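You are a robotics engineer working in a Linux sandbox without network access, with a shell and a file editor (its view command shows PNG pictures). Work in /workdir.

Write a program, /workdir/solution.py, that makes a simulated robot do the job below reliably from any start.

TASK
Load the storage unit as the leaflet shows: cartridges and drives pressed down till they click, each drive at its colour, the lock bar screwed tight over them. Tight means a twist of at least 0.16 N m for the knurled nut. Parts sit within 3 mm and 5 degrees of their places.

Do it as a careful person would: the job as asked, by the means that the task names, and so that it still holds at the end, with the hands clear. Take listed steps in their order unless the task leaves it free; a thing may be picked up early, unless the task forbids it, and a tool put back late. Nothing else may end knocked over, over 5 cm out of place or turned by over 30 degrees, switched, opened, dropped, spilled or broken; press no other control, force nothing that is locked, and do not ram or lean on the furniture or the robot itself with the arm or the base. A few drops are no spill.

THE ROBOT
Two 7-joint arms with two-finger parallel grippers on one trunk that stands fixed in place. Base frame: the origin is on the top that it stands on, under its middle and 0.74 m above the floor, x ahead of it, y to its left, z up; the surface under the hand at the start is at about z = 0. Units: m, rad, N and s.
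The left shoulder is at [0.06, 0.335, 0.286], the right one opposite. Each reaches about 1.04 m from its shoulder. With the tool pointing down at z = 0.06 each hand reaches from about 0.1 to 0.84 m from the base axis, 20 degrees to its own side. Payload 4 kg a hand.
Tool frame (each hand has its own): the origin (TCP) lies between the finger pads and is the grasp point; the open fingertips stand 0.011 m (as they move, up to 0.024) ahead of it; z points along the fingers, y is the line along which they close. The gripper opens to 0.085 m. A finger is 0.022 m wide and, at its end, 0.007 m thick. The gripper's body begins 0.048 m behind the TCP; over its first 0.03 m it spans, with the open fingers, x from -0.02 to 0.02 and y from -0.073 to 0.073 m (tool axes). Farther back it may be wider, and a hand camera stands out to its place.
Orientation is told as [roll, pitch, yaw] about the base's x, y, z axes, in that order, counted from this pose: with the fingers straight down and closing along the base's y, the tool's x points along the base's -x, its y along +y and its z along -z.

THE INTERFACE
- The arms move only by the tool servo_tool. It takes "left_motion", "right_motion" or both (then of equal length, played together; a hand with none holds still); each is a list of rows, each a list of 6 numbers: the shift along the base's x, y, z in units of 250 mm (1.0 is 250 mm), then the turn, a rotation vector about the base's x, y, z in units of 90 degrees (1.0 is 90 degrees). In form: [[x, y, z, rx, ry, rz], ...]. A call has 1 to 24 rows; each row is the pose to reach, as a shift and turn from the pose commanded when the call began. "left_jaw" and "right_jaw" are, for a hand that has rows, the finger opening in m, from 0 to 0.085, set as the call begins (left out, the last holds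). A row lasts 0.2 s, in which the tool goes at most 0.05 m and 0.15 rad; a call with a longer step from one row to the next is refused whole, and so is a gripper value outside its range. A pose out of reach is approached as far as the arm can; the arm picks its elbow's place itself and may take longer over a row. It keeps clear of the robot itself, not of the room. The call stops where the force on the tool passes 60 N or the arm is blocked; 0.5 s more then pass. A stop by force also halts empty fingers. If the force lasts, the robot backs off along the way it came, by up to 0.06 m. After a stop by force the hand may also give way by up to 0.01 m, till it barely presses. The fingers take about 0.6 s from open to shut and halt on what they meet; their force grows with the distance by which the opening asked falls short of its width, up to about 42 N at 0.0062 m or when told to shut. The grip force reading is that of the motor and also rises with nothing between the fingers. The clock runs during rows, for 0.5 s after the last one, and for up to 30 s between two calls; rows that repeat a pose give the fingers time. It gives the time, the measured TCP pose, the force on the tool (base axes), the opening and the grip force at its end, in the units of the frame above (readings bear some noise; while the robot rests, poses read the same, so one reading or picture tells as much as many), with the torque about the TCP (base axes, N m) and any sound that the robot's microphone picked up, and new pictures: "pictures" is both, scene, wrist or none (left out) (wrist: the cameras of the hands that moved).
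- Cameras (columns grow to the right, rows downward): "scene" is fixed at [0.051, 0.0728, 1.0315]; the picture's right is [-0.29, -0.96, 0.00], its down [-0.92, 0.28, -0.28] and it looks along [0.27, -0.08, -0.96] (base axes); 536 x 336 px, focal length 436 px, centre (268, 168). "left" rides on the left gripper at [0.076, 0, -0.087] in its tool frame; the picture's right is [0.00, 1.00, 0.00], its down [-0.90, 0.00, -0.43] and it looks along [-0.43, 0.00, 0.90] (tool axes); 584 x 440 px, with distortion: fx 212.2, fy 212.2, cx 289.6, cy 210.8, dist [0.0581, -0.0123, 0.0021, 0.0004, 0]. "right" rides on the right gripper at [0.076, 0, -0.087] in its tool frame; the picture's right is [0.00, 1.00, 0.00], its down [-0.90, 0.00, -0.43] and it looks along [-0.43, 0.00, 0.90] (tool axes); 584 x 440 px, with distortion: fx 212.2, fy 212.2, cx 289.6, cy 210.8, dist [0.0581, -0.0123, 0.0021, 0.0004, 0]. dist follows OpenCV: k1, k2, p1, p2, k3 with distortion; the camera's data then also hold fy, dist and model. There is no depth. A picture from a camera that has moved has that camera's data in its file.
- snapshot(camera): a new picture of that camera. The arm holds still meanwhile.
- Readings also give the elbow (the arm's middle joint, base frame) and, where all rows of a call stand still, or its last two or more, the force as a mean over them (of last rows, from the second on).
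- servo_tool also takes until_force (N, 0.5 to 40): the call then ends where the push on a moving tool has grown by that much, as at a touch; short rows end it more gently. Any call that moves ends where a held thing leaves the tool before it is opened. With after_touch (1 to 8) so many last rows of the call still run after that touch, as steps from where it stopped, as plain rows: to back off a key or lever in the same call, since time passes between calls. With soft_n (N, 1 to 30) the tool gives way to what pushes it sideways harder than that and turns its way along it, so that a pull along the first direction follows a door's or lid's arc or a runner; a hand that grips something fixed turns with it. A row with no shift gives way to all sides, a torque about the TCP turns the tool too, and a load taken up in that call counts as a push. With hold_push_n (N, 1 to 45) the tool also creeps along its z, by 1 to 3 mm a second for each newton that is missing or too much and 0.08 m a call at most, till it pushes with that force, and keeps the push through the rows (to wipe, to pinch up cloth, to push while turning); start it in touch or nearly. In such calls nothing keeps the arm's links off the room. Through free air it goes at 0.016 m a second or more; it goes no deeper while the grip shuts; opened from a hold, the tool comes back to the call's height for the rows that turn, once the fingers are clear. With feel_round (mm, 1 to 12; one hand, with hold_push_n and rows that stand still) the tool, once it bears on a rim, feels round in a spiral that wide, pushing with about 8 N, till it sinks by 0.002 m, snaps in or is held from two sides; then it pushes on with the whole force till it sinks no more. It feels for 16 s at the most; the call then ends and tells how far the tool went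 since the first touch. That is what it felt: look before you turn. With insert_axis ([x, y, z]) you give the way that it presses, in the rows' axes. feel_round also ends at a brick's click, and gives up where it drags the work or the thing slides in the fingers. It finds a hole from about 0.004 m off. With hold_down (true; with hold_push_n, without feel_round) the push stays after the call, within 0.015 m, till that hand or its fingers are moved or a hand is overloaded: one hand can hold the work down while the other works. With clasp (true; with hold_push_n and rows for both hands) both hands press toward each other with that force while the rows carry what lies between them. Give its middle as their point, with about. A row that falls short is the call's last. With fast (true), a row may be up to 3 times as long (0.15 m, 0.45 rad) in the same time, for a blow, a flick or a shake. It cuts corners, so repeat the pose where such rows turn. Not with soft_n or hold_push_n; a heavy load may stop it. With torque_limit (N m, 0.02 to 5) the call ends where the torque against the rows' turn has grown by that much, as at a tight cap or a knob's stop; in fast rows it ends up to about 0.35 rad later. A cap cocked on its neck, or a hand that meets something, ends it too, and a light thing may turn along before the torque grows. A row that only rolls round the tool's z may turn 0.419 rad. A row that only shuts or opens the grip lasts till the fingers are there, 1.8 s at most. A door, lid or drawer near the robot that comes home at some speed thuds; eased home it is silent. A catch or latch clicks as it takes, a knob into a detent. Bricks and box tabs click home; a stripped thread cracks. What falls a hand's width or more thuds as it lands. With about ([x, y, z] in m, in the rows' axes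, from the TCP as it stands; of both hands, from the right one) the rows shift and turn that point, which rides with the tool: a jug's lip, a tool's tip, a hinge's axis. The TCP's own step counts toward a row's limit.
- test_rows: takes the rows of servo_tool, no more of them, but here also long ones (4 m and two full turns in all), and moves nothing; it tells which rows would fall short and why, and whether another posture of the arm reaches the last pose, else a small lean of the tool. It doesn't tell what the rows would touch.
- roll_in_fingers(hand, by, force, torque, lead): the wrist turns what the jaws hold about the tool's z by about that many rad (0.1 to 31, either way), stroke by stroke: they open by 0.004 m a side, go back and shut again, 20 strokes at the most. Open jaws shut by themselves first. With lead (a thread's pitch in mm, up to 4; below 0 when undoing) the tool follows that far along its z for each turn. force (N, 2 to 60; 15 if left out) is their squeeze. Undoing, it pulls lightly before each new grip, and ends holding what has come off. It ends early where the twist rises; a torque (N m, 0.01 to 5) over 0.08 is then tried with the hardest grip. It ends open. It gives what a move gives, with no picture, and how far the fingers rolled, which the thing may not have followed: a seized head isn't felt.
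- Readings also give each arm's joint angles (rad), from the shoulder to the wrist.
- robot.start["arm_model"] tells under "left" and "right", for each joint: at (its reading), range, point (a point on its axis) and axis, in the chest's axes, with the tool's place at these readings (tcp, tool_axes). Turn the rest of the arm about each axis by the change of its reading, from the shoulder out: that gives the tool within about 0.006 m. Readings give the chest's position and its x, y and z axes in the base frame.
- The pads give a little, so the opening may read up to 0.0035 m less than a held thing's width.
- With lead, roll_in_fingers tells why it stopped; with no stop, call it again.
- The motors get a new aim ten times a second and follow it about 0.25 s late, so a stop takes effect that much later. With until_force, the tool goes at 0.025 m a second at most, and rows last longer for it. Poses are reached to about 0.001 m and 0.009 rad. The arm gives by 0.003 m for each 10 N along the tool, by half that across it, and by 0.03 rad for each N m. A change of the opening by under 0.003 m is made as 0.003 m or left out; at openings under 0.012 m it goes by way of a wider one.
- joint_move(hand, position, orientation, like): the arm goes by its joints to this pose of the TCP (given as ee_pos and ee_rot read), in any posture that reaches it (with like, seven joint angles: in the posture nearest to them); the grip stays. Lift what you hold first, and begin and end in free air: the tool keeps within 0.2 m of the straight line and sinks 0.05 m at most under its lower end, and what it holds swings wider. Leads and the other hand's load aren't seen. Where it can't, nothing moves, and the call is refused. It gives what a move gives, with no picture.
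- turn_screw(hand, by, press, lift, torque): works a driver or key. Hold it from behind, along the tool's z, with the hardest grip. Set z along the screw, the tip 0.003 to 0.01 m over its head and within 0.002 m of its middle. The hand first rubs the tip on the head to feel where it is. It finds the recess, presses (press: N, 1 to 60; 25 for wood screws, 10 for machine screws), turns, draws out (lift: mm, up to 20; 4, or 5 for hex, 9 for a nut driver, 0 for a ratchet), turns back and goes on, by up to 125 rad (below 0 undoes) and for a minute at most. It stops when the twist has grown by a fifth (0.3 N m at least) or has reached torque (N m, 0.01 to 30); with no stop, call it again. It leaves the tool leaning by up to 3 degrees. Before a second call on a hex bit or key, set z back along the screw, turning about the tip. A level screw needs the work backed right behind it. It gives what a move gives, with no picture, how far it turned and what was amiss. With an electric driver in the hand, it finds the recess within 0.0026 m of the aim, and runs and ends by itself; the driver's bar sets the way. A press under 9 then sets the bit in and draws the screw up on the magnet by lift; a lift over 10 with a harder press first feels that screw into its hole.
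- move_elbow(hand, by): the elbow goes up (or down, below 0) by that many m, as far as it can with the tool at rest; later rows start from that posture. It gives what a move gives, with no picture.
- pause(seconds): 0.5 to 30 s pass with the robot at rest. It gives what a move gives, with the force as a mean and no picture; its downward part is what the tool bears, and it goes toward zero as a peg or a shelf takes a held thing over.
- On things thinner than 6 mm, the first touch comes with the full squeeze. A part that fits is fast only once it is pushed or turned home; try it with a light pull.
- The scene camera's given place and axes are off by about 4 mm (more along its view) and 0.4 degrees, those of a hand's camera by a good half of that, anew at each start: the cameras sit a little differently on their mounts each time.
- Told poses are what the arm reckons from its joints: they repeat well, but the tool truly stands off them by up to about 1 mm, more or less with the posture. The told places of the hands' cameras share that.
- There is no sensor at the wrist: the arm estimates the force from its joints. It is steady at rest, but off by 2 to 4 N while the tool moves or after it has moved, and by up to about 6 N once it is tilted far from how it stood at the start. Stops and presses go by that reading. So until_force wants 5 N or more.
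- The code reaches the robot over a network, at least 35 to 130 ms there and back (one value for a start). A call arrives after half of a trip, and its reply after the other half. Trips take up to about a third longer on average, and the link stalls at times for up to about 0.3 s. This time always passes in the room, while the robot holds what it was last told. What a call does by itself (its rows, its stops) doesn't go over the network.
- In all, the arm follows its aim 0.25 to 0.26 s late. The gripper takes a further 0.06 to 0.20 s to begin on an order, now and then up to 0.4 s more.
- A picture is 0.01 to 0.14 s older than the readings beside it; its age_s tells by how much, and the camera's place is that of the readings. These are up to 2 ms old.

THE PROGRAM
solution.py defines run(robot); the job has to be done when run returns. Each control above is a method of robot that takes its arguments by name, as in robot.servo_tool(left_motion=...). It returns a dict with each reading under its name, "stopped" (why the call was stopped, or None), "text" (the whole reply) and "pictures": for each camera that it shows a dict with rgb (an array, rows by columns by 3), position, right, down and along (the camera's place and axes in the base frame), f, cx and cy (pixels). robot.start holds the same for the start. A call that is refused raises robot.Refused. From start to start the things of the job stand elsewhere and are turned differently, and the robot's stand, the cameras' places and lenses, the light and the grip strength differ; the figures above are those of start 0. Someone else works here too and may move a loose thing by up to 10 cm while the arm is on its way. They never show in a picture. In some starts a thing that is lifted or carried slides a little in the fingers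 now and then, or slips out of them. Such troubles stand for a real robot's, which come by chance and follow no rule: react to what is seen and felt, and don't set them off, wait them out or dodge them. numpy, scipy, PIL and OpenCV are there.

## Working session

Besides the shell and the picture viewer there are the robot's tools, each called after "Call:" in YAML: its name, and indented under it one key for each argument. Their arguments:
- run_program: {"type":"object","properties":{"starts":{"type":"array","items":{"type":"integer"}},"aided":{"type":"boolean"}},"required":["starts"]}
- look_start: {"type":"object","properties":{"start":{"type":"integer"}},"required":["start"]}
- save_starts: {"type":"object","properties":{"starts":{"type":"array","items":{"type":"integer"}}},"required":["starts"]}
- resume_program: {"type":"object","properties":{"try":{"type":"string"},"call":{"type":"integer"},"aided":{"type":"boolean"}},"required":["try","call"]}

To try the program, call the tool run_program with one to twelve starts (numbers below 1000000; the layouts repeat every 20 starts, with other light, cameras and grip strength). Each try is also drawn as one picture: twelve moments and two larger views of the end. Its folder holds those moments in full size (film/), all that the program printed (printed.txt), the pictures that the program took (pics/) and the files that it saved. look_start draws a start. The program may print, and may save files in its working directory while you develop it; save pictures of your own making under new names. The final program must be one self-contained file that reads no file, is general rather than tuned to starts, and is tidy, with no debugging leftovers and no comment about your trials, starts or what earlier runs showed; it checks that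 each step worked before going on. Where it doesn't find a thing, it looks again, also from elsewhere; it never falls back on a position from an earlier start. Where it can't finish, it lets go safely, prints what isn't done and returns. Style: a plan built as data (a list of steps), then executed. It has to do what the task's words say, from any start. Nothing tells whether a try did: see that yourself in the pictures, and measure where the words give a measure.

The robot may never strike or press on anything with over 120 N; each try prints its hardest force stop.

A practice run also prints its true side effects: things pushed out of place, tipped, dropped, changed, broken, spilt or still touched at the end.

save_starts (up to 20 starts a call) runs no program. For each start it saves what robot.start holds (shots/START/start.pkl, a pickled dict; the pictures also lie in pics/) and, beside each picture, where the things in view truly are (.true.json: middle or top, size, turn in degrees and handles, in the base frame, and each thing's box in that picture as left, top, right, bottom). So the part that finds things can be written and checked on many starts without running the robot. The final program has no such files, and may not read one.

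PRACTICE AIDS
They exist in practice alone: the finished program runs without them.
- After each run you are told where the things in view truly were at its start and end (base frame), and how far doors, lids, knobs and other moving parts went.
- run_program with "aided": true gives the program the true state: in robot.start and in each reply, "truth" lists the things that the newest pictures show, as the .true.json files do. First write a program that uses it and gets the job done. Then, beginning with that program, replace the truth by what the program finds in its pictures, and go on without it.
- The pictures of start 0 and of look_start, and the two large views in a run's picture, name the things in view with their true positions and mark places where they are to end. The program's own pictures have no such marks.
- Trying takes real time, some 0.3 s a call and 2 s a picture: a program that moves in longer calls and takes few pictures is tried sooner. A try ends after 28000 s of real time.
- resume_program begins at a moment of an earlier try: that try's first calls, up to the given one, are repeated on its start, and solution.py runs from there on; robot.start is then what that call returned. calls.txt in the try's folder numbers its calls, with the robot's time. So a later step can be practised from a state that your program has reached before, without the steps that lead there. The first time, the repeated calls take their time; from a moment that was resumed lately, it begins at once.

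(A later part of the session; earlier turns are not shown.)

```bash
cd /workdir; cat src/d_arm.py src/e_grips.py
```

```text
# ---------------------------------------------------------------- arms

TRAVEL = 0.30               # a height at which an empty hand is clear of everything on the table
JOINT_MARGINS = np.array([0.5, 0.2, 0.5, 0.04, 0.4, 0.08, 0.2])
LINK_RADIUS = 0.05


def raised(T, height=TRAVEL):
    return shifted(T, max(0, height - T[2, 3]) * EZ)


class Joints:
    """An arm's kinematics, to tell beforehand from which posture it can follow a path."""

    def __init__(self, start, side):
        model = start["arm_model"][side]
        self.chest = pose(start["chest position"], np.transpose(start["chest axes"]))
        self.at, self.points, self.axes = (np.array(model[key]) for key in ("at", "point", "axis"))
        self.low, self.high = np.transpose(model["range"])
        self.home = pose(model["tcp"], Rotation.from_matrix(np.transpose(model["tool_axes"])).as_matrix())
        self.room = []          # the things that the links are to keep clear of
        self.shoulder = apply(self.chest, self.points[1])
        self.wrist = apply(inverse(self.home), self.points[5])
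        bends = (self.high[3] - JOINT_MARGINS[3], self.low[3] + 0.3)
        self.span = [np.linalg.norm(self.forward(np.eye(7)[3] * bend)[2][5] - self.shoulder) for bend in bends]

    def spans(self, tool):
        """Tells whether the wrist is neither too near to the shoulder nor too far from it."""
        return self.span[0] < np.linalg.norm(apply(tool, self.wrist) - self.shoulder) < self.span[1]

    def forward(self, q):
        """The tool's pose, its Jacobian and the joints' places."""
        R, p = self.chest[:3, :3], self.chest[:3, 3]
        points, axes = np.zeros((2, 7, 3))
        for i in range(7):
            points[i], axes[i] = R @ self.points[i] + p, R @ self.axes[i]
            R = R @ rotation(self.axes[i] * (q[i] - self.at[i]))
            p = points[i] - R @ self.points[i]
        tool = pose(p, R) @ self.home
        return tool, np.hstack([np.cross(axes, tool[:3, 3] - points), axes]).T, points

    def solve(self, target, q, rounds):
        """Joint angles near q that reach a pose, and the joints' places; None if there are none."""
        for _ in range(rounds):
            tool, J, points = self.forward(q)
            error = np.r_[target[:3, 3] - tool[:3, 3], rotation_between(tool, target)]
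            if np.abs(error).max() < 0.004:
                return q, points
            step = J.T @ np.linalg.solve(J @ J.T + 1e-4 * np.eye(6), error)
            q = q + step / max(1, np.abs(step).max() / 0.4)
        return None, None

    def follow(self, path, q):
        """Along a path, as far as it is reached: how far the joints stay from their limits, and the links from the room."""
        spares, links = [], []
        for T in path:
            q, points = self.solve(T, q, 6)
            if q is None:
                break
            spares.append((np.minimum(q - self.low, self.high - q) - JOINT_MARGINS).min())
            links += map(pose, points[3:])
        rooms = clearance(np.zeros((1, 3)), links, self.room, 0.3).reshape(-1, 4).min(1, initial=1) - LINK_RADIUS
        return np.array(spares), rooms

    def posture(self, poses):
        """The joint angles for the first pose from which the others are reached best, or None."""
        path, inward = poses[:1] + path_through(poses, 0.05, 0.2), self.axes[0, 2]
        x, y, _ = poses[0][:3, 3] - self.shoulder
        bearing, yaw = inward * np.arctan2(y, x), inward * np.radians(heading(poses[0] @ pose(axes=DOWN)))
        best, most = None, 0
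        for swivel in (0, 0.6, -0.6, 1.2, -1.2):
            seed = np.array([bearing + 0.6 * swivel, 0.4, 0.8 * swivel, 1.7, 0, 1.1, np.pi - bearing + yaw])
            q, _ = self.solve(poses[0], seed, 40)
            if q is not None:
                q = (q + np.pi) % (2 * np.pi) - np.pi
                spares, rooms = self.follow(path, q)
                if len(spares) == len(path) and rooms.min() > 0.03 and spares.min() > most:
                    best, most = q, spares.min()
                if most > 0.15:
                    break
        return best


class Arm:
    """One arm with its gripper and camera."""

    def __init__(self, robot, side):
        self.robot, self.side, self.sign = robot, side, 1 if side == "left" else -1
        self.joints = Joints(robot.start, side)
        self.rest = tool_down((0.38, self.sign * 0.40, 0.36), self.sign * 60)
        self.sounds = ""
        self.note(robot.start)
        self.camera = Camera(robot.start["pictures"][side], self.tool)

    def note(self, reply):
        axes = Rotation.from_euler("xyz", reply[self.side + "_ee_rot"]).as_matrix()
        self.tool = pose(reply[self.side + "_ee_pos"], axes @ DOWN)
        self.angles = np.array(reply[self.side + "_joint angles"])
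        self.gap = min(reply[self.side + "_finger_gap"], FULL_OPENING)
        self.sounds += str(reply.get("heard", ""))
        return reply

    def call(self, control, **arguments):
        try:
            return self.note(control(**arguments))
        except self.robot.Refused as refusal:
            raise Trouble(f"the robot refused: {refusal}") from refusal

    def rows(self, poses):
        steps = [np.r_[(T[:3, 3] - self.tool[:3, 3]) / 0.25, rotation_between(self.tool, T) / (np.pi / 2)] for T in poses]
        return {self.side + "_motion": np.array(steps).tolist()}

    def servo(self, poses, jaw=None, **options):
        if jaw is not None:
            options[self.side + "_jaw"] = float(np.clip(jaw, 0, FULL_OPENING))
        return self.call(self.robot.servo_tool, **self.rows(poses), **options)

    def mind_elbow(self, target):
        """Raises the elbow if it would swing into a wall on the way to a pose."""
        for _ in range(3):
            rooms = self.joints.follow([self.tool] + path_through([self.tool, target], 0.03, 0.07), self.angles)[1]
            if len(rooms) == 0 or rooms.min() > min(0, rooms[0] - 5 * MM):
                return
            log('elbow', rooms.min(), self.joints.forward(self.angles)[2][3])
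            self.call(self.robot.move_elbow, hand=self.side, by=0.08)
        raise Trouble(f"the {self.side} elbow has no room")

    def move(self, target, step, **options):
        """Goes straight to a pose. Tells whether something stopped the hand on the way."""
        self.mind_elbow(target)
        path = path_through([self.tool, target], step, 3.2 * step)
        return any(self.servo(path[i:i + 20], **options)["stopped"] for i in range(0, len(path), 20))

    def go(self, target, step=0.04, jaw=None):
        for _ in range(2):
            if self.move(target, step, jaw=jaw):
                break
            distance, degrees = apart(self.tool, target)
            if distance < 5 * MM and degrees < 4:
                return
        raise Trouble(f"the {self.side} hand was stopped on its way")

    def settle(self, target, jaw=None):
        """Goes to a nearby pose as exactly as the arm can."""
        for _ in range(3):
            self.go(target, 0.02, jaw)
            distance, degrees = apart(self.tool, target)
            if distance < 0.4 * MM and degrees < 0.3:
                return

    def touch(self, target, force):
        """Goes slowly till the push has grown by `force`. Tells whether it has."""
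        return self.move(target, 5 * MM, until_force=force)

    def jaw(self, opening):
        self.servo([self.tool], opening)

    def look(self, jaw=None):
        reply = self.servo([self.tool], jaw, pictures="wrist")
        return View(self.camera, reply["pictures"][self.side]["rgb"], self.tool, self.gap)

    def rise(self):
        """Lifts the hand to the travel height. If it sticks, the wrist's joints are turned off their ends."""
        for margin in (0, 0, 0.5, 0.9):
            if self.tool[2, 3] > TRAVEL - 5 * MM:
                return
            eased = np.r_[self.angles[:4], np.clip(self.angles, self.joints.low + margin, self.joints.high - margin)[4:]]
            change = rotation_between(self.joints.forward(self.angles)[0], self.joints.forward(eased)[0])
            self.move(raised(twisted(self.tool, np.r_[0, 0, 0, change], self.tool[:3, 3])), 0.04)
        if self.tool[2, 3] < TRAVEL - 0.04:
            raise Trouble(f"the {self.side} hand can't rise")

    def can_follow(self, poses):
        return self.side + " hand would fall short" not in self.robot.test_rows(**self.rows(poses))

    def swing_to(self, poses, posture):
        """Goes by the joints to the first pose. Tells whether the robot agrees that it can follow the others."""
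        self.rise()
        orientation = Rotation.from_matrix(poses[0][:3, :3] @ DOWN).as_euler("xyz")
        try:
            reply = self.note(self.robot.joint_move(hand=self.side, position=poses[0][:3, 3].tolist(),
                                                    orientation=orientation.tolist(), like=posture.tolist()))
            return not reply["stopped"] and self.can_follow(poses)
        except self.robot.Refused as refusal:
            log('refused', refusal)
            return False

    def park(self):
        if apart(self.tool, self.rest)[0] > 0.02 and not self.swing_to([self.rest], self.joints.posture([self.rest])):
            self.go(self.rest)
# ---------------------------------------------------------------- grips

Grip = namedtuple("Grip", "tool width opening merit kind")    # the tool's pose is in the part's frame
PAD = np.array([(x, 0, -z) for x in range(-10, 11, 2) for z in range(1, 38, 2)]) * MM
FIRM_AREA = 400 * MM * MM
LEAST_ROOM = 1.5 * MM
MOST_LEAN = 62              # of the tool, degrees


def with_room(grips, T, things):
    """The grips that fit between the things when their part is at T; more room adds to their merit."""
    fitting = []
    for (opening, width), group in itertools.groupby(sorted(grips, key=lambda g: (g.opening, g.width)),
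                                                     key=lambda g: (g.opening, g.width)):
        group = list(group)
        rooms = clearance(gripper_points(opening, width), T @ np.array([g.tool for g in group]), things, 6 * MM)
        fitting += [g._replace(merit=g.merit + 0.3 * min(room / (3 * MM), 1) + 0.1 * room / (6 * MM))
                    for g, room in zip(group, rooms) if room > LEAST_ROOM]
    return sorted(fitting, key=lambda g: -g.merit)


def grips_on(shape, T, straight):
    """Grips from above on a part at T. Straight ones lie along the part's own middle line."""
    grips = []
    for index, (frame, size, bonus) in enumerate(shape.pinches):
        width, (half_side, _, half_height) = size[1], size / 2
        if abs((T @ frame)[2, 1]) > 0.6 or (straight and frame[2, 2] < 0.9):
            continue
        for pitch in [0] if straight else range(-165, 181, 15):
            axes = turn(EY, pitch) @ DOWN
            tilt = 180 - lean(T @ frame @ pose(axes=axes))
            if tilt > MOST_LEAN or (T @ frame)[2, :3] @ axes[:, 0] < -0.3 and not straight:
                continue
            sides = [0] if straight else np.linspace(-half_side, half_side, 5 + 2 * int(half_side / (12 * MM)))
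            heights = np.arange(-half_height - 2 * MM, half_height + 6 * MM, 1 * MM if straight else min(4 * MM, half_height / 3))
            for side, height in itertools.product(sides, heights):
                pad = apply(pose((side, 0, height), axes), PAD)
                touching = pad[(np.abs(pad) <= size / 2).all(1)]
                area = len(touching) * 4 * MM * MM
                if area < 0.3 * min(FIRM_AREA, size[0] * size[2]):
                    continue
                # The pads must reach past a round thing's widest line, or they squeeze it out.
                if shape.round and min(touching[:, 0].max(), -touching[:, 0].min()) < 0.7 * MM:
                    continue
                lever = T[:3, :3] @ (apply(frame, touching.mean(0)) - shape.middle)
                merit = bonus + np.sqrt(min(area / FIRM_AREA, 1)) - np.linalg.norm(lever * (6, 6, 2)) - tilt / 400
                tool = frame @ pose((side, 0, height), axes) @ pose(-fingertip(width) * EZ)
                for spare in (14 * MM, 8 * MM, 4.5 * MM) if shape.round else (14 * MM, 8 * MM):
                    grips.append(Grip(tool, width, min(width + spare, FULL_OPENING), merit, (index, pitch)))
    return with_room(grips, np.eye(4), [(shape, np.eye(4))])
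```

```bash
cd /workdir; cat src/f_bench.py src/g_moves.py
```

```text
# ---------------------------------------------------------------- the bench

CASE_SLACK = np.array([8 * MM, 8 * MM, 0.3 * MM, 1e-5, 1e-5, 0.15])
ALONG_Z = np.array([0.3 * MM, 0.3 * MM, 8 * MM, 0.005, 0.005, 0.002])
ZONES = [(0, -0.25), (0, 0.25), (-0.14, 0), (0.1, 0), (0, -0.5), (0, 0.48), (-0.16, -0.22), (-0.16, 0.22)]


def facing(point, yaw, height):
    """The pose, fingers down, from which the hand's camera has a point in the middle of its picture."""
    ahead = 0.475 * (height + 0.087 - point[2]) - 0.076
    return tool_down(np.r_[point[:2], height] - turn(EZ, yaw) @ (ahead, 0, 0), yaw)


class Bench:
    """What is known to stand where, and the looking that keeps that knowledge true."""

    def __init__(self, robot):
        self.arms = [Arm(robot, "right"), Arm(robot, "left")]
        self.fixed = {"table": np.eye(4), "trunk": np.eye(4)}
        self.case = None
        self.loose = {}     # poses in the base frame
        self.fitted = {}    # poses in the case's frame
        self.lost = {}      # where each missing part was last
        self.sought = set()             # missing parts that have been looked for everywhere
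        self.failures = Counter()       # of grips, by part and pair of faces

    def things(self, *but):
        poses = {**self.fixed, "case": self.case, **self.loose, **{n: self.case @ T for n, T in self.fitted.items()}}
        return [(SHAPES[name], T) for name, T in poses.items() if name not in but and T is not None]

    def middle(self, name):
        return apply(self.loose[name], SHAPES[name].middle)

    def nearest_arms(self, point):
        return sorted(self.arms, key=lambda arm: np.linalg.norm(arm.joints.shoulder - point))

    def enter(self, arm, poses):
        """Brings a hand to the first of some poses so that it can follow the others. Tells whether it could."""
        posture = arm.joints.posture(poses)
        if posture is None:
            return False
        for other in self.arms:
            if other is not arm:
                other.park()
        return arm.swing_to(poses, posture)

    def look_from(self, arm, poses):
        """Pictures from those of the poses that are free and in reach."""
        views = []
        for T in poses:
            free = clearance(gripper_points(FULL_OPENING, 0), T, self.things())[0] >= 0.01
            if free and self.enter(arm, [raised(T), T]):
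                arm.go(T, jaw=FULL_OPENING)
                views.append(arm.look())
        return views

    def look_around(self, point, arms=None):
        """Pictures of a place from three sides; from higher up while a tall part may be standing on others."""
        height = 0.28 if any(SHAPES[name].high[2] > 0.05 for name in self.lost) else 0.22
        for arm in arms or self.nearest_arms(point):
            views = self.look_from(arm, [facing(point, arm.sign * yaw, height) for yaw in (0, 90, 175)])
            if len(views) > 1:
                return views
        return []

    # the case

    def find_case(self, arm):
        """Looks for the case from high up. Gives the picture that shows it."""
        for y in (-0.05, -0.2, 0.1):
            for view in self.look_from(arm, [facing(np.array([0.45, y, 0]), 0, 0.31)]):
                case, support = find_case([view])
                log('find_case', case[:3, 3], heading(case), support)
                if support > LEAST_SUPPORT:
                    self.case = pose(case[:3, 3] * (1, 1, 0), case[:3, :3])
                    return view
        raise Trouble("the case can't be found")

    def look_at_case(self, arms=None):
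        return self.look_around(apply(self.case, CASE_TOP * EZ), arms)

    def survey_case(self):
        """Finds the case and the board, and measures each hand's camera on the case. Gives the pictures."""
        seen = []
        for arm in self.arms:
            first = self.find_case(arm)
            self.place_board(seen + [first])
            views = self.look_at_case([arm])
            self.case, support = calibrate(views + [first], self.case, [])
            log('calibrated', arm.side, self.case[:3, 3], heading(self.case), support, len(views), arm.camera.mount[:3, 3])
            if support < 0.7 or not views:
                raise Trouble(f"the {arm.side} hand's pictures of the case don't agree")
            seen += views
        self.place_board(seen)
        return seen

    def place_board(self, views):
        starts = [pose(self.case[:3, 3] * (1, 1, 0) + x * EX) for x in np.arange(-0.1, 0.101, 0.02)]
        board, support = max((fit(views, SHAPES["board"], T, [(SHAPES["case"], self.case)], RESTING, reaches=(8, 5, 3, 2))
                              for T in starts), key=lambda f: f[1])
        log('board', board[:3, 3], heading(board), support)
        self.fixed.update(board=board, nests=board, walls=board, leaflet=board @ LEAFLET_ON_BOARD)
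        for arm in self.arms:
            arm.joints.room = [(SHAPES[name], self.fixed[name]) for name in ("walls", "leaflet", "table")]

    def bay_colours(self):
        """Reads the labels on the case's front."""
        for arm, ahead in itertools.product(self.arms, (-0.04, -0.06)):
            for view in self.look_from(arm, [self.case @ tool_down((ahead, 0, 0.2), 0)]):
                self.track_case([view])
                order = read_labels(view, self.case, self.things())
                if order:
                    return order
        raise Trouble("the colours of the bays can't be read")

    def track_case(self, views):
        """Fits the case anew, together with the parts in it, since it stands loose on the board."""
        whole = SHAPES["case"].joined([(SHAPES[name], T[:3, 3]) for name, T in self.fitted.items()])
        things = self.things("case", *self.fitted)
        case, support = fit(views, whole, self.case, things, CASE_SLACK)
        if support < 0.68:
            case, support = fit_case(views, whole, self.case, things, CASE_SLACK)
        log('case', (case[:3, 3] - self.case[:3, 3]) * 1e3, case[2, 3] * 1e3, heading(case), support)
        if support < LEAST_SUPPORT:
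            raise Trouble("the case isn't where it was")
        self.case = case

    def regain_case(self):
        """Fresh pictures of the case, which is searched for if it has been moved."""
        try:
            views = self.look_at_case()
            self.track_case(views)
        except Trouble:
            self.find_case(self.arms[0])
            views = self.look_at_case()
            self.track_case(views)
        return views

    def height_in_place(self, name, place, views):
        """How far above its place in the case a part stands; None if it isn't there."""
        shape, things, goal = SHAPES[name], self.things(name), self.case @ place
        T, support = max((fit(views, shape, shifted(goal, lift * MM * EZ), things, ALONG_Z, reaches=(3, 2, 1.5, 1.5))
                          for lift in (0, 5, 10, 15)), key=lambda f: f[1])
        identity = Clues(views, shape, things).identity(T)
        log('in place', name, (T[:3, 3] - goal[:3, 3]) * 1e3, apart(T, goal)[1], support, identity)
        there = np.linalg.norm((T - goal)[:2, 3]) < 3 * MM and apart(T, goal)[1] < 8
        return T[2, 3] - goal[2, 3] if there and support > LEAST_SUPPORT and identity > -0.3 else None

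    # the loose parts

    def zones(self):
        return [apply(self.fixed["board"], (x, y, 0)) for x, y in ZONES]

    def lose(self, name, point):
        self.loose.pop(name, None)
        self.fitted.pop(name, None)
        self.sought.discard(name)
        self.lost[name] = point

    def search(self, name, views, point, radius, enough=0.85):
        """Searches some pictures for a part around a place. Tells whether it was found."""
        if name not in self.lost:
            self.lose(name, point)
        grid = np.arange(-radius, radius, 7 * MM) + CHANCE.uniform(0, 7 * MM)
        spots = np.stack(np.meshgrid(point[0] + grid, point[1] + grid, [0.0]), -1).reshape(-1, 3)
        spots[:, 2] = floor_under(spots, self.things())
        spots = spots[(spots[:, 2] < 0.16) & (spots[:, 0] > 0)]
        T = search(views, SHAPES[name], self.things(), spots, enough) if views else None
        if T is not None:
            self.loose[name] = T
            del self.lost[name]
        log('search', name, None if T is None else (self.middle(name), lean(T)))
        return T is not None

    def survey_parts(self, case_views):
        """Looks for every part where parts of its kind are laid out."""
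        right, left, front = self.zones()[:3]
        for point, names in ((right, ("power", "fan", "bar")), (left, DRIVES), (front, ("nut 1", "nut 2"))):
            views = case_views if point is front else self.look_around(point)
            for name in names:
                self.search(name, views, point, 0.4, enough=0.67)
            self.refresh(views, names)

    def look_for(self, name):
        """Looks for a missing part where it was last, and then everywhere else."""
        self.sought.add(name)
        last = self.lost[name] * (1, 1, 0)
        for point in [last] + sorted(self.zones(), key=lambda zone: np.linalg.norm(zone - last)):
            views = self.look_around(point)
            self.refresh(views, self.near(point))
            if self.search(name, views, point, 0.3):
                return self.refresh(views, self.near(self.middle(name)))

    def locate(self, name):
        """Makes sure that a part's place is known. Other missing parts are looked for too, since they may be in the way."""
        for other in [*(self.lost.keys() - self.sought - {name}), name]:
            if other in self.lost:
                self.look_for(other)
        if name in self.lost:
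            raise Trouble("it can't be found")

    def near(self, point):
        return [name for name in self.loose if np.linalg.norm((self.middle(name) - point)[:2]) < 0.17]

    def refresh(self, views, names):
        """Fits loose parts anew; one that the last picture of it doesn't bear out is searched for."""
        for name in filter(self.loose.__contains__, names):
            shape, T, things = SHAPES[name], self.loose[name], self.things(name)
            shown = [view for view in views if len(view.edge_points(shape, T, things)[0]) > 0.15 * len(shape.edges)]
            if shown:
                sighting = refine(shown, shape, T, things)
                latest = fit(shown[-1:], shape, sighting.pose, things, FREE / 20, reaches=(2, 1.5))[1]
                log('refresh', name, len(shown), (apply(sighting.pose, shape.middle) - self.middle(name)) * 1e3, lean(sighting.pose), sighting.support, latest, sighting.flat)
                if min(sighting.support, latest) > LEAST_SUPPORT:
                    self.loose[name] = shape.like(sighting.pose, T)
                else:
                    self.search(name, shown[-1:], self.middle(name), 0.15)

    def free_spots(self, name, point):
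        """A few places on the board with much room around them, nearer ones first."""
        grid = np.array(list(itertools.product(np.arange(-0.12, 0.121, 0.02), np.arange(-0.38, 0.381, 0.02), [BOARD_TOP])))
        spots = [pose(spot) for spot in apply(self.fixed["board"], grid)
                 if spot[0] > 0.2 and all(np.linalg.norm((spot - arm.joints.shoulder)[:2]) > 0.29 for arm in self.arms)]
        room = clearance(8 * MM * EZ[None], spots, self.things(name, "table", "board"), 0.085)
        spots, chosen = np.array(spots)[:, :3, 3], []
        for spot in spots[np.argsort(0.08 * np.linalg.norm(spots - point, axis=1) - room)]:
            if len(chosen) < 4 and all(np.linalg.norm(spot - other) > 0.07 for other in chosen):
                chosen.append(spot)
        return chosen
# ---------------------------------------------------------------- choosing a move

Move = namedtuple("Move", "purpose arm grip goal poses")
CARRY_ROOM = 12 * MM
SAG = 15 * MM               # how far a part may slide down in the fingers and still clear everything
UPRIGHT_MERIT = 0.45
CROSSING = 0.22             # how far a hand may go over to the other side
LONGEST_SHOVE, BEHIND = 0.12, 22 * MM       # a shove begins so far behind the part
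MOST_TURN = 160             # degrees; nearer to a half turn it is unsure which way round the hand would go


def strain(arm, tool):
    """A rough cost of a pose for an arm: 0 in front of its shoulder with the camera toward the other arm."""
    if arm.sign * tool[1, 3] < -CROSSING or not (arm.joints.spans(tool) and arm.joints.spans(raised(tool))):
        return np.inf
    easy = tool_down(arm.joints.shoulder + 0.3 * EX, arm.sign * 90)
    return 0.5 * np.linalg.norm((tool - easy)[:2, 3]) + apart(tool, easy)[1] / 1000


def best_of_each_kind(grips):
    return list({grip.kind: grip for grip in reversed(grips)}.values())


def route(shape, grip, start, end, things):
    """Tool poses that lift a part, carry it as low as is clear and lower it; None if the way is barred."""
    hand = gripper_points(grip.opening, grip.width)
    upward = (clearance(hand, path_through([raised(T), T], 0.015, 1)[:-1], things).min(initial=0) for T in (start, end))
    if apart(start, end)[1] > MOST_TURN or min(upward) < 0:
        return None
    load = np.vstack([hand, apply(inverse(grip.tool), shape.hull())])
    for height in np.arange(max(start[2, 3], end[2, 3]) + 0.02, 0.42, 0.015):
        lifted, over = raised(start, height), raised(end, height)
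        if clearance(load, [lifted] + path_through([lifted, over], 0.012, 0.1), things, 2 * CARRY_ROOM).min() > CARRY_ROOM:
            return [start, shifted(lifted, SAG * EZ), shifted(over, SAG * EZ), end]
    return None


def restings(shape, grips):
    """The ways to put a part down with these grips: merit, grip and pose, but for its yaw. A nut rights itself."""
    for index, group in itertools.groupby(sorted(grips, key=lambda g: g.kind), key=lambda g: g.kind[0]):
        group = list(group)
        for quarter, askew in itertools.product(range(4), (0, 25, -25) if shape.round else (0,)):
            level = turn(EY, 90 * quarter) @ shape.pinches[index][0][:3, :3].T
            T = pose(axes=turn(EY, askew) @ level)
            T = shifted(T, -lowest(shape, T) * EZ)
            if level[2, 2] > 0.9 or not askew and any(abs(level[2] @ rest[2]) > 0.9 or shape.round for rest in shape.rests):
                steep = [grip for grip in group if 180 - lean(T @ grip.tool) <= MOST_LEAN]
                for grip in best_of_each_kind(with_room(steep, T, [(SHAPES["table"], np.eye(4))])):
                    yield grip.merit + UPRIGHT_MERIT * T[2, 2] - abs(askew) / 250, grip, T


def set_downs(bench, arm, name, grip, resting, spots):
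    """Poses in which a part so held can be put on the spots."""
    shape, things = SHAPES[name], bench.things(name)
    for spot in spots:
        goals = [pose(axes=turn(EZ, yaw)) @ resting for yaw in range(0, 360, 30)]
        goals = [shifted(T, spot - apply(T, shape.middle) * (1, 1, 0)) for T in goals]
        strains = np.array([strain(arm, T @ grip.tool) for T in goals])
        goals = np.array(goals)[np.argsort(strains)[:min(7, np.isfinite(strains).sum())]]
        hand_room = clearance(gripper_points(grip.opening, grip.width), goals @ grip.tool, things)
        part_room = clearance(shape.hull(), goals, bench.things(name, "board", "table"))
        yield from goals[(hand_room > LEAST_ROOM) & (part_room > 8 * MM)][:4]


def direct_ways(bench, name, grips, place):
    """Arm, grip and goal for taking a part to its place in one go, best first."""
    shape, T, goal = SHAPES[name], bench.loose[name], bench.case @ place
    grips = [grip for grip in grips if -0.01 < grip.tool[2, 0] < 0.75 and grip.tool[2, 2] < 0]
    grips = best_of_each_kind(with_room(grips, goal, bench.things(name)))
    ways = [(strain(arm, T @ grip.tool) + 2 * strain(arm, goal @ flip @ grip.tool) - grip.merit, arm, grip, goal @ flip)
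            for arm in bench.arms for grip in grips for flip in shape.flips if flip[2, 2] > 0]
    return [way[1:] for way in sorted(ways, key=lambda w: w[0])[:40] if way[0] < np.inf]


def roundabout_ways(bench, name, grips, righting):
    """Arm, grip and goal for putting a part on a free spot; with `righting`, upright or a quarter turn nearer to it."""
    T, spots = bench.loose[name], bench.free_spots(name, bench.middle(name))
    ways = [(strain(arm, T @ grip.tool) - merit, arm, grip, resting)
            for merit, grip, resting in restings(SHAPES[name], grips)
            if (resting[2, 2] > min(T[2, 2], 0) + 0.5) == righting for arm in bench.arms]
    for cost, arm, grip, resting in sorted(ways, key=lambda w: w[0])[:60]:
        if cost < np.inf and arm.joints.posture([raised(T @ grip.tool), T @ grip.tool]) is not None:
            for goal in set_downs(bench, arm, name, grip, resting, spots):
                yield arm, grip, goal


def carries(purpose, bench, name, ways):
    """The moves for those ways that are clear and in reach."""
    for arm, grip, goal in itertools.islice(ways, 120):
        poses = route(SHAPES[name], grip, bench.loose[name] @ grip.tool, goal @ grip.tool, bench.things(name))
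        if poses:
            poses = [raised(poses[1]), *poses, raised(poses[-1])]
            if arm.joints.posture(poses) is not None:
                yield Move(purpose, arm, grip, goal, poses)


def slides_to_room(bench, name, grips):
    """Shifts along the floor after which more of the grips would have room, best first."""
    shape, T, things = SHAPES[name], bench.loose[name], bench.things(name)
    lifted, spots, rated = shifted(T, 2 * MM * EZ), bench.free_spots(name, bench.middle(name)), []
    least = min(0, clearance(shape.hull(), lifted, things)[0]) - 1 * MM
    for way in spokes(24):
        shifts = np.outer(np.arange(0.01, 0.205, 0.01), way)
        free = clearance(shape.hull(), [shifted(lifted, shift) for shift in shifts], things) > least
        free &= floor_under(bench.middle(name) + shifts, things) > lowest(shape, T) - 0.02
        options = []
        for shift in shifts[np.logical_and.accumulate(free)][2::3]:
            goal = shifted(T, shift)
            count = sum(min(strain(arm, goal @ grip.tool) for arm in bench.arms) < np.inf for grip in with_room(grips, goal, things))
            aside = min(np.linalg.norm(bench.middle(name) + shift - spot) for spot in spots)
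            if count:
                options.append((count / len(grips) - 3 * np.linalg.norm(shift) - aside, shift))
        rated += sorted(options, key=lambda o: -o[0])[:1]
    return [shift * min(1, LONGEST_SHOVE / np.linalg.norm(shift)) for _, shift in sorted(rated, key=lambda r: -r[0])]


def shoves(bench, name, grips):
    """Moves in which the shut fingers push a part to where it can be gripped; the bar on its side is tipped over."""
    shape, T, things, hand = SHAPES[name], bench.loose[name], bench.things(name), gripper_points(0, 0)
    hull = apply(T, shape.hull())
    if grips:
        above_floor = with_room(grips, T, [(SHAPES["table"], pose(hull[:, 2].min() * EZ))])
        shifts, height = slides_to_room(bench, name, best_of_each_kind(above_floor)), hull[:, 2].min() + 4 * MM
    else:
        shifts, height = [s * 0.025 * unit(T[:3, 2] * (1, 1, 0)) for s in (1, -1)], hull[:, 2].max() - 6 * MM
    for shift in shifts:
        way, ways = unit(shift), []
        for aside, yaw, pitch in itertools.product((0, 12, -12, 24, -24), range(0, 360, 30), (0, 20, -20, 40, -40)):
            middle = bench.middle(name) + aside * MM * np.cross(EZ, way)
            met = hull[(np.abs((hull - middle) @ np.cross(EZ, way)) < 5 * MM) & (hull[:, 2] < height + 0.03)]
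            if len(met):
                tips = np.r_[(middle + (((met - middle) @ way).min() - BEHIND) * way)[:2], height + abs(pitch) / 5 * MM]
                axes = swing(EX, way) @ turn(EZ, yaw) @ turn(EY, pitch) @ DOWN
                start = pose(tips, axes) @ pose(-fingertip(0) * EZ)
                cost = abs(aside) / 30 + abs(pitch) / 200 + 0.1 * (yaw % 90 > 0)
                ways += [(cost + strain(arm, start) + strain(arm, shifted(start, shift)), arm, start) for arm in bench.arms]
        ways = [w for w in sorted(ways, key=lambda w: w[0]) if w[0] < np.inf]
        room = clearance(hand, [start for _, _, start in ways], bench.things())
        for (_, arm, start), _ in itertools.islice(filter(lambda w: w[1] > LEAST_ROOM, zip(ways, room)), 25):
            end = shifted(start, shift + (BEHIND - 10 * MM) * way)
            poses = [raised(start), start, end, raised(end)]
            if clearance(hand, path_through(poses, 0.01, 1), things).min() > LEAST_ROOM and arm.joints.posture(poses) is not None:
                yield Move("shove", arm, Grip(inverse(T) @ start, 0, 0, 0, None), shifted(T, shift), poses)


def moves(bench, name, place, detours=True):
    """The moves that bring a loose part on, best first. A detour must end where a better move can begin."""
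    shape = SHAPES[name]
    T = bench.loose[name] = max((bench.loose[name] @ flip for flip in shape.flips), key=lambda F: round(F[2, 2], 3))
    for straight in (True, False):
        every = [grip._replace(merit=grip.merit - 0.3 * max(0, bench.failures[name, grip.kind[0] // 2] - 1))
                 for grip in grips_on(shape, T, straight)]
        grips = with_room(every, T, bench.things(name))
        yield from carries("fit", bench, name, direct_ways(bench, name, grips, place))
    yield from carries("set down", bench, name, roundabout_ways(bench, name, grips, True))
    if detours:
        tried, later = [], copy.copy(bench)
        for move in carries("set down", bench, name, roundabout_ways(bench, name, grips, False)):
            if all(differ(shape, move.goal, goal, 0.03, 20) for goal in tried + [T]):
                tried.append(move.goal)
                later.loose = {**bench.loose, name: move.goal}
                if next(moves(later, name, place, False), None):
                    yield move
            if len(tried) > 8:
                break
        yield from shoves(bench, name, every)
```

```bash
cd /workdir; cat src/h_work.py; cat dev/hooks.py
```

```text
# ---------------------------------------------------------------- the work

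Step = namedtuple("Step", "part place joint")
Joint = namedtuple("Joint", "entry inside fasten")      # heights of the part's foot where it meets the case, and once it is in
TOUCH, ENTER, PRESSES = 8, 13, (30, 40)     # N
TWIST = 0.3                                 # N m
IN_HAND = np.array([6 * MM, 0.1 * MM, 6 * MM, 0.002, 0.15, 0.002])
ATTEMPTS = 6


class Hands:
    """Takes, carries, fits and fastens the parts."""

    def __init__(self, bench):
        self.bench = bench
        self.arm = None     # the arm at work
        self.part = None    # what it holds
        self.grip = None
        self.felt_empty = False     # the fingers have found nothing in the place that is being filled

    @property
    def held(self):
        return self.arm.tool @ inverse(self.grip.tool)

    def holding(self):
        """Tells whether the fingers still hold their part; if not, it is noted as missing."""
        if self.part and self.arm.gap < self.grip.width - 6 * MM:
            self.bench.failures[self.part, self.grip.kind[0] // 2] += 1
            self.bench.lose(self.part, self.arm.tool[:3, 3])
            self.part = None
        return self.part is not None

    def check_hold(self):
        if not self.holding():
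            raise Trouble("it slipped out of the fingers")

    def carry(self, tool, step=0.03):
        try:
            self.arm.go(tool, step)
        finally:
            self.check_hold()

    def approach(self, step):
        """Chooses a move and brings the hand over the part, till fresh pictures bear the move out."""
        bench, name, shape = self.bench, step.part, SHAPES[step.part]
        for _ in range(4):
            bench.locate(name)
            move = next((m for m in moves(bench, name, step.place) if bench.enter(m.arm, m.poses)), None)
            if move is None:
                bench.lose(name, bench.middle(name))
                raise Trouble("there is no way to take it as it lies")
            arm, grip, planned = move.arm, move.grip, bench.loose[name]
            log('move', name, arm.side, move.purpose, (move.goal[:3, 3], lean(move.goal)) if move.purpose != 'fit' else '', grip.kind, grip.merit, grip.opening, grip.tool[:3, 3] * 1e3, 'lift', move.poses[2][2, 3])
            views = [arm.look(jaw=FULL_OPENING)]
            arm.go(self.hover(name, grip))
            views.append(arm.look())
            bench.refresh(views, bench.near(bench.middle(name)))
            if name in bench.loose and not differ(shape, bench.loose[name], planned, 8 * MM, 10):
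                bench.loose[name] = shape.like(bench.loose[name], planned)
                hand = gripper_points(grip.opening, grip.width)
                if clearance(hand, bench.loose[name] @ grip.tool, bench.things(name))[0] > LEAST_ROOM / 2:
                    return move
        raise Trouble("the pictures of it don't agree")

    def hover(self, name, grip):
        """The pose over a grip in which the open hand is well above the part and its neighbours."""
        tool = self.bench.loose[name] @ grip.tool
        poses = [shifted(tool, lift * EZ) for lift in np.arange(0.03, 0.3, 0.01)]
        room = clearance(gripper_points(FULL_OPENING, grip.width), poses, self.bench.things(), 0.015)
        top = apply(self.bench.loose[name], SHAPES[name].corners())[:, 2].max()
        return next((T for T, r in zip(poses, room) if r > 0.012 and T[2, 3] > top + 0.04), poses[-1])

    def reach(self, name, arm, grip):
        """Lowers the fingers to a grip. Tells whether they got there."""
        tool = self.bench.loose[name] @ grip.tool
        arm.settle(raised(tool, arm.tool[2, 3]), jaw=grip.opening)
        met = arm.touch(tool, TOUCH)
        log('reach', met, (arm.tool[:3, 3] - tool[:3, 3]) * 1e3)
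        return not met or apart(arm.tool, tool)[0] < 2 * MM

    def take(self, name, arm, grip):
        reached = self.reach(name, arm, grip)
        if reached:
            arm.jaw(grip.width - 10 * MM)
        log('gap', arm.gap * 1e3, grip.width * 1e3)
        if not reached or not -5 * MM < arm.gap - grip.width < 3 * MM:
            arm.jaw(grip.opening)
            self.bench.failures[name, grip.kind[0] // 2] += 2
            self.bench.lose(name, self.bench.middle(name))
            raise Trouble("the fingers didn't close on it" if reached else "the fingers met something")
        self.arm, self.part, self.grip = arm, name, grip
        del self.bench.loose[name]

    def shove(self, name, move):
        """Pushes a part along with the shut fingers. Where it ends up has to be seen."""
        arm, shift = move.arm, (move.poses[2] - move.poses[1])[:3, 3]
        reached = self.reach(name, arm, move.grip)
        self.bench.lose(name, apply(move.goal, SHAPES[name].middle))
        if not reached:
            raise Trouble("the fingers met something")
        met = arm.touch(shifted(arm.tool, shift), TOUCH)
        log('shoved', met, shift * 1e3, (arm.tool - move.poses[1])[:3, 3] * 1e3)
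        arm.go(shifted(arm.tool, -5 * MM * unit(shift)))
        arm.go(shifted(arm.tool, 0.03 * EZ), 0.01)

    def bring_over(self, goal):
        poses = route(SHAPES[self.part], self.grip, self.arm.tool, goal @ self.grip.tool, self.bench.things())
        if poses is None:
            raise Trouble("its way is barred")
        self.carry(shifted(self.arm.tool, 0.02 * EZ), 0.01)
        self.carry(poses[1])
        self.carry(poses[2])

    def slides(self):
        """Poses to which the held part may have slid or turned between the pads."""
        closing = self.arm.tool[:3, 1]
        aside = unit(np.cross(closing, EZ))
        down = np.cross(closing, aside)
        pads = apply(self.arm.tool, PAD + fingertip(self.grip.width) * EZ)
        yield self.held
        for a, b, pitch in itertools.product((-8, 0, 8), range(-7, 43, 7), (-0.4, -0.2, 0, 0.2, 0.4)):
            T = twisted(self.held, np.r_[(a * aside + b * down) * MM, pitch * closing], apply(self.arm.tool, 8 * MM * EZ))
            if clearance(pads, np.eye(4), [(SHAPES[self.part], T)])[0] < 0:
                yield T

    def measure_hold(self, view):
        """Fits the held part to a picture, since it may have turned or slid in the fingers."""
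        shape, things, axes = SHAPES[self.part], self.bench.things(), self.arm.tool[:3, :3]
        best = fit([view], shape, self.held, things, IN_HAND, axes)
        if best[1] < 0.8:
            slid = max((fit([view], shape, T, things, IN_HAND, axes) for T in self.slides()), key=lambda f: f[1])
            best = slid if slid[1] > best[1] + 0.1 else best
        log('hold', self.part, (inverse(self.arm.tool) @ best[0] - inverse(self.grip.tool))[:3, 3] * 1e3, np.degrees(axes.T @ rotation_between(self.held, best[0])), best[1])
        if best[1] > 0.4:
            self.grip = self.grip._replace(tool=inverse(best[0]) @ self.arm.tool)

    def release(self):
        """Opens the fingers and lifts them off the part."""
        self.part = None
        self.arm.jaw(self.grip.opening)
        self.arm.go(shifted(self.arm.tool, 0.03 * EZ), 0.01)

    def set_down(self, goal):
        name = self.part
        self.bring_over(goal)
        self.measure_hold(self.arm.look())
        self.carry(raised(goal @ self.grip.tool, self.arm.tool[2, 3]))
        self.carry(raised(goal @ self.grip.tool, min(self.arm.tool[2, 3], (goal @ self.grip.tool)[2, 3] + 0.04)))
        self.arm.touch(shifted(goal @ self.grip.tool, -0.01 * EZ), TOUCH - 2)
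        self.check_hold()
        log('set down', (self.held[:3, 3] - goal[:3, 3]) * 1e3)
        self.release()
        self.bench.loose[name] = goal

    def aim(self, step, place):
        """Holds the part just over its place, by pictures that show both the part and the case."""
        bench, arm = self.bench, self.arm
        for looks in range(6):
            view = arm.look()
            self.measure_hold(view)
            bench.loose[self.part] = self.held
            try:
                bench.track_case([view])
            finally:
                del bench.loose[self.part]
            target = raised(bench.case @ place, step.joint.entry + 8 * MM) @ self.grip.tool
            inside = raised(bench.case @ place, step.joint.inside) @ self.grip.tool
            if lean(inside) < 180 - MOST_LEAN or clearance(gripper_points(self.grip.opening, self.grip.width), inside, bench.things())[0] < 0:
                raise Trouble("it has turned too far in the fingers")
            distance, degrees = apart(arm.tool, target)
            log('aim', distance * 1e3, degrees)
            if degrees > 5 or np.linalg.norm((arm.tool - target)[:2, 3]) > 5 * MM:
                self.bring_over(bench.case @ place)
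                continue
            self.carry(raised(target, arm.tool[2, 3]))
            arm.settle(target)
            self.check_hold()
            if looks and distance < 1.5 * MM and degrees < 1.5:
                return

    def insert(self, step, goal):
        bench, arm = self.bench, self.arm
        place = inverse(bench.case) @ goal
        self.bring_over(goal)
        for _ in range(3):
            self.aim(step, place)
            over, bottom = arm.tool, shifted(bench.case @ place, -3 * MM * EZ) @ self.grip.tool
            arm.touch(bottom, ENTER)
            log('lowered', (inverse(bench.case) @ self.held)[:3, 3] * 1e3, arm.sounds)
            if self.holding() and (inverse(bench.case) @ self.held)[2, 3] > step.joint.inside:
                arm.servo([arm.tool] * 3, hold_push_n=10, feel_round=3, insert_axis=[0, 0, -1])
                arm.touch(pose(np.r_[arm.tool[:2, 3], bottom[2, 3]], arm.tool[:3, :3]), TOUCH)
                log('felt', (inverse(bench.case) @ self.held)[:3, 3] * 1e3, arm.sounds)
            self.check_hold()
            if (inverse(bench.case) @ self.held)[2, 3] < step.joint.inside:
                bench.fitted[step.part] = pose((*step.place[:2, 3], (inverse(bench.case) @ self.held)[2, 3]))
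                return self.release()
            self.carry(raised(arm.tool, over[2, 3]), 0.01)
        raise Trouble("it doesn't go in")

    def place(self, step):
        """Brings a loose part into its place, by way of a free spot if it can't be taken straight."""
        for _ in range(5):
            move = self.approach(step)
            if move.purpose == "shove":
                self.shove(step.part, move)
                continue
            self.take(step.part, move.arm, move.grip)
            if move.purpose == "fit":
                self.felt_empty = False
                return self.insert(step, move.goal)
            self.set_down(move.goal)
        raise Trouble("it doesn't stay upright")

    def stand_over(self, step, arms):
        """Brings the first of the arms that reaches it over a part in the case, and looks at the case from there."""
        bench, top = self.bench, step.place[:3, 3] + SHAPES[step.part].high[2] * EZ
        for arm in arms:
            work = bench.case @ tool_down(top, arm.sign * 90)
            if bench.enter(arm, [raised(work), work]):
                arm.go(shifted(work, 0.06 * EZ), jaw=FULL_OPENING)
                bench.track_case([arm.look()])
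                return arm
        raise Trouble("no hand reaches its place")

    def press(self, step, forces=PRESSES):
        """Presses a part down with the shut fingertips, harder if it hasn't clicked, and feels its height."""
        bench = self.bench
        arm = self.stand_over(step, bench.nearest_arms(apply(bench.case, step.place[:3, 3])))
        above = tool_down((SHAPES[step.part].high[2] + fingertip(0)) * EZ, arm.sign * 90)
        home = bench.case @ step.place @ above
        arm.jaw(0)
        arm.settle(shifted(bench.case @ bench.fitted[step.part] @ above, 8 * MM * EZ))
        for force in forces:
            arm.touch(shifted(home, -0.025 * EZ), force)
            short = arm.tool[2, 3] - home[2, 3]
            log('pressed', force, short * 1e3, [a.sounds for a in bench.arms])
            arm.go(shifted(arm.tool, 0.02 * EZ))
            self.felt_empty = short < -5 * MM
            if self.felt_empty or short < 3 * MM and any("snap" in each.sounds for each in bench.arms):
                break
        if abs(short) > 3 * MM:
            raise Trouble("it hasn't gone home")

    def seat(self, step):
        """Makes sure that the bar lies on the posts' shoulders."""
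        self.press(step, [ENTER])

    def screw(self, step):
        """Rolls a nut down its stud till the twist is reached and a second try doesn't turn it on."""
        bench, width = self.bench, 2 * SHAPES[step.part].high[0]
        arm = self.stand_over(step, bench.arms)
        work = bench.case @ step.place @ tool_down((5 * MM + fingertip(width)) * EZ, arm.sign * 90)
        arm.settle(shifted(work, 0.02 * EZ), jaw=width + 12 * MM)
        if arm.touch(work, TOUCH):
            raise Trouble("the fingers met something")
        sunk, stops = 0, 0
        while stops < 2 and sunk < STUD_TOP - step.place[2, 3] + 1 * MM:
            arm.settle(raised(arm.tool, work[2, 3]))
            reply = arm.call(arm.robot.roll_in_fingers, hand=arm.side, by=15, torque=TWIST, lead=THREAD_PITCH)
            log('roll', reply.get("fingers rolled"), reply["stopped"], (arm.tool - work)[:3, 3] * 1e3, reply[arm.side + "_joint angles"], reply[arm.side + "_ft_torque"], arm.sounds)
            sunk += max(reply["fingers rolled"], 1) / (2 * np.pi) * THREAD_PITCH * MM
            stops = 0 if "rose to the torque" not in reply["text"] else 1 + stops * (reply["fingers rolled"] < 0.5)
        arm.go(shifted(arm.tool, 0.03 * EZ), 0.01)
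        if stops < 2 or sunk < (bench.fitted[step.part] - step.place)[2, 3] - 2.5 * MM:
            raise Trouble("it isn't tight on the bar")

    def let_go(self):
        """Puts down whatever is held, on a free spot if it can, and lifts the hands."""
        bench = self.bench
        if self.holding():
            name, arm, shape = self.part, self.arm, SHAPES[self.part]
            resting = max(restings(shape, [self.grip]), key=lambda r: r[0], default=(0, 0, np.eye(4)))[2]
            for goal in set_downs(bench, arm, name, self.grip, resting, bench.free_spots(name, arm.tool[:3, 3])):
                poses = route(shape, self.grip, arm.tool, goal @ self.grip.tool, bench.things())
                if poses and arm.can_follow(poses):
                    with contextlib.suppress(Trouble):
                        self.set_down(goal)
                    break
        if self.holding():
            self.arm.touch(shifted(self.arm.tool, -self.arm.tool[2, 3] * EZ), TOUCH)
            bench.lose(self.part, self.arm.tool[:3, 3])
            self.release()
        for arm in bench.arms:
            arm.rise()

    def take_stock(self, step):
        """Looks whether a part is in its place after all, or no longer."""
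        bench = self.bench
        if step.part in bench.fitted:
            bench.lose(step.part, apply(bench.case, step.place[:3, 3]))
        views = bench.regain_case()
        if step.part in bench.lost and not self.felt_empty:
            height = bench.height_in_place(step.part, step.place, views)
            if height is not None:
                bench.fitted[step.part] = shifted(step.place, height * EZ)
                del bench.lost[step.part]

    def withdraw(self):
        """Lets go and parks both hands, as far as that can be done."""
        for action in (self.let_go, *(arm.park for arm in self.bench.arms)):
            try:
                action()
            except Trouble as trouble:
                print(f"withdrawing: {trouble}")

    def carry_out(self, step):
        """Does one step, looking again and trying again after each trouble. Tells whether it is done."""
        for arm in self.bench.arms:
            arm.sounds = ""
        self.felt_empty = False
        for attempt in range(ATTEMPTS):
            try:
                if attempt:
                    self.let_go()
                    self.take_stock(step)
                if step.part not in self.bench.fitted:
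                    self.place(step)
                step.joint.fasten(self, step)
                self.bench.fitted[step.part] = step.place
                return True
            except Trouble as trouble:
                print(f"{step.part}: {trouble}")
        return False


PLUGGED = Joint(CASE_TOP, CASE_TOP - 0.04, Hands.press)
LAID = Joint(STUD_TOP, SHOULDER + 4 * MM, Hands.seat)
SCREWED = Joint(STUD_TOP, STUD_TOP - 1 * MM, Hands.screw)


def make_plan(bay_colours):
    """The leaflet's steps in their order, with each part's place in the case's frame."""
    plugs = [*CARTRIDGE_BAYS.items(), *zip(bay_colours, DRIVE_BAYS)]
    return [*(Step(name, pose((0, y * MM, SEAT)), PLUGGED) for name, y in plugs),
            Step("bar", pose((0, 0, SHOULDER)), LAID),
            *(Step(f"nut {i}", pose((0, y * MM, SHOULDER + BAR_HEIGHT)), SCREWED) for i, y in enumerate(POSTS, 1))]


def survey(bench):
    """Finds everything on the table. Gives the colours of the drive bays."""
    for _ in range(3):
        try:
            views = bench.survey_case()
            colours = bench.bay_colours()
            bench.survey_parts(views)
            return colours
        except Trouble as trouble:
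            print(f"survey: {trouble}")
    raise Trouble("the case can't be made out")


def amiss(bench, steps):
    """The parts of these steps that a last look doesn't show in their places."""
    views = bench.regain_case()
    heights = [bench.height_in_place(step.part, step.place, views) for step in steps]
    return [step.part for step, height in zip(steps, heights) if height is None or abs(height) > 3 * MM]


def run(robot):
    warnings.filterwarnings("ignore", "Gimbal lock")
    hands = Hands(Bench(robot))
    undone = ["the whole job"]
    try:
        plan = make_plan(survey(hands.bench))
        done = list(itertools.takewhile(hands.carry_out, plan))
        undone = [step.part for step in plan[len(done):]]
        hands.let_go()
        undone = amiss(hands.bench, plan[:len(done)]) + undone
    except Trouble as trouble:
        print(f"stopped: {trouble}")
    hands.withdraw()
    print("Not done: " + ", ".join(undone) if undone else "Done: every part is in its place, latched and screwed tight.")
import pickle, time, os
_S = {'t': 0, 'n': 0, 'bench': None, 'calls': 0, 'c0': time.process_time()}
def _fmt(v):
    if isinstance(v, (float, np.floating)): return f'{v:.3f}' if abs(v) < 1 else f'{v:.1f}'
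    if isinstance(v, (np.ndarray, list, tuple)): return '[' + ' '.join(_fmt(x) for x in v) + ']'
    return str(v)
_F = open('log.txt', 'w')
def log(*a):
    _F.write(f"{_S['t']:.0f}s c{_S['calls']} p{_S['n']} " + ' '.join(_fmt(x) for x in a) + '\n'); _F.flush()
_print = print
def print(*a):
    log('PRINT', *a); _print(f"{_S['t']:.0f}s", *a)
_note = Arm.note
def note(self, reply):
    _S['t'] = reply['t']; _S['calls'] += 1
    st = reply.get('stopped'); _S['truth'] = reply.get('truth')
    if st and 'as much as was asked' not in str(st) and 'rose to the torque' not in str(st): log('STOP', st, reply[self.side + '_ee_pos'], reply[self.side + '_elbow'], reply[self.side + '_wrist_force'])
    for k in reply:
        if 'reach' in k: log('SHORT', k, reply[k])
    if reply.get('heard') and reply['heard'] != 'snap': log('HEARD', reply['heard'])
    return _note(self, reply)
Arm.note = note
_init = Bench.__init__
def init(self, robot):
    _init(self, robot); _S['bench'] = self
Bench.__init__ = init
_hinit = Hands.__init__
def hinit(self, bench):
    _hinit(self, bench); _S['hands'] = self
Hands.__init__ = hinit
_look = Arm.look
def look(self, *a, **k):
    v = _look(self, *a, **k); b = _S['bench']; h = _S['hands']; _S['n'] += 1
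    pickle.dump(dict(side=self.side, rgb=v.rgb.astype(np.uint8), tool=v.tool, gap=v.opening, camera={k: x for k, x in vars(self.camera).items() if k != 'rays'},
                     fixed=b.fixed, case=b.case, loose=b.loose, fitted=b.fitted, part=h.part, grip=h.grip and tuple(h.grip), t=_S['t'], truth=_S['truth']), open(f"v{_S['n']:03d}.pkl", 'wb'))
    return v
Arm.look = look
_cf = Arm.can_follow
def can_follow(self, poses):
    r = self.robot.test_rows(**self.rows(poses)); ok = self.side + " hand would fall short" not in r
    if not ok: log('TEST', r['text'])
    return ok
Arm.can_follow = can_follow
_run = run
def run(robot):
    try: _run(robot)
    finally: log('cpu', time.process_time() - _S['c0'])
```

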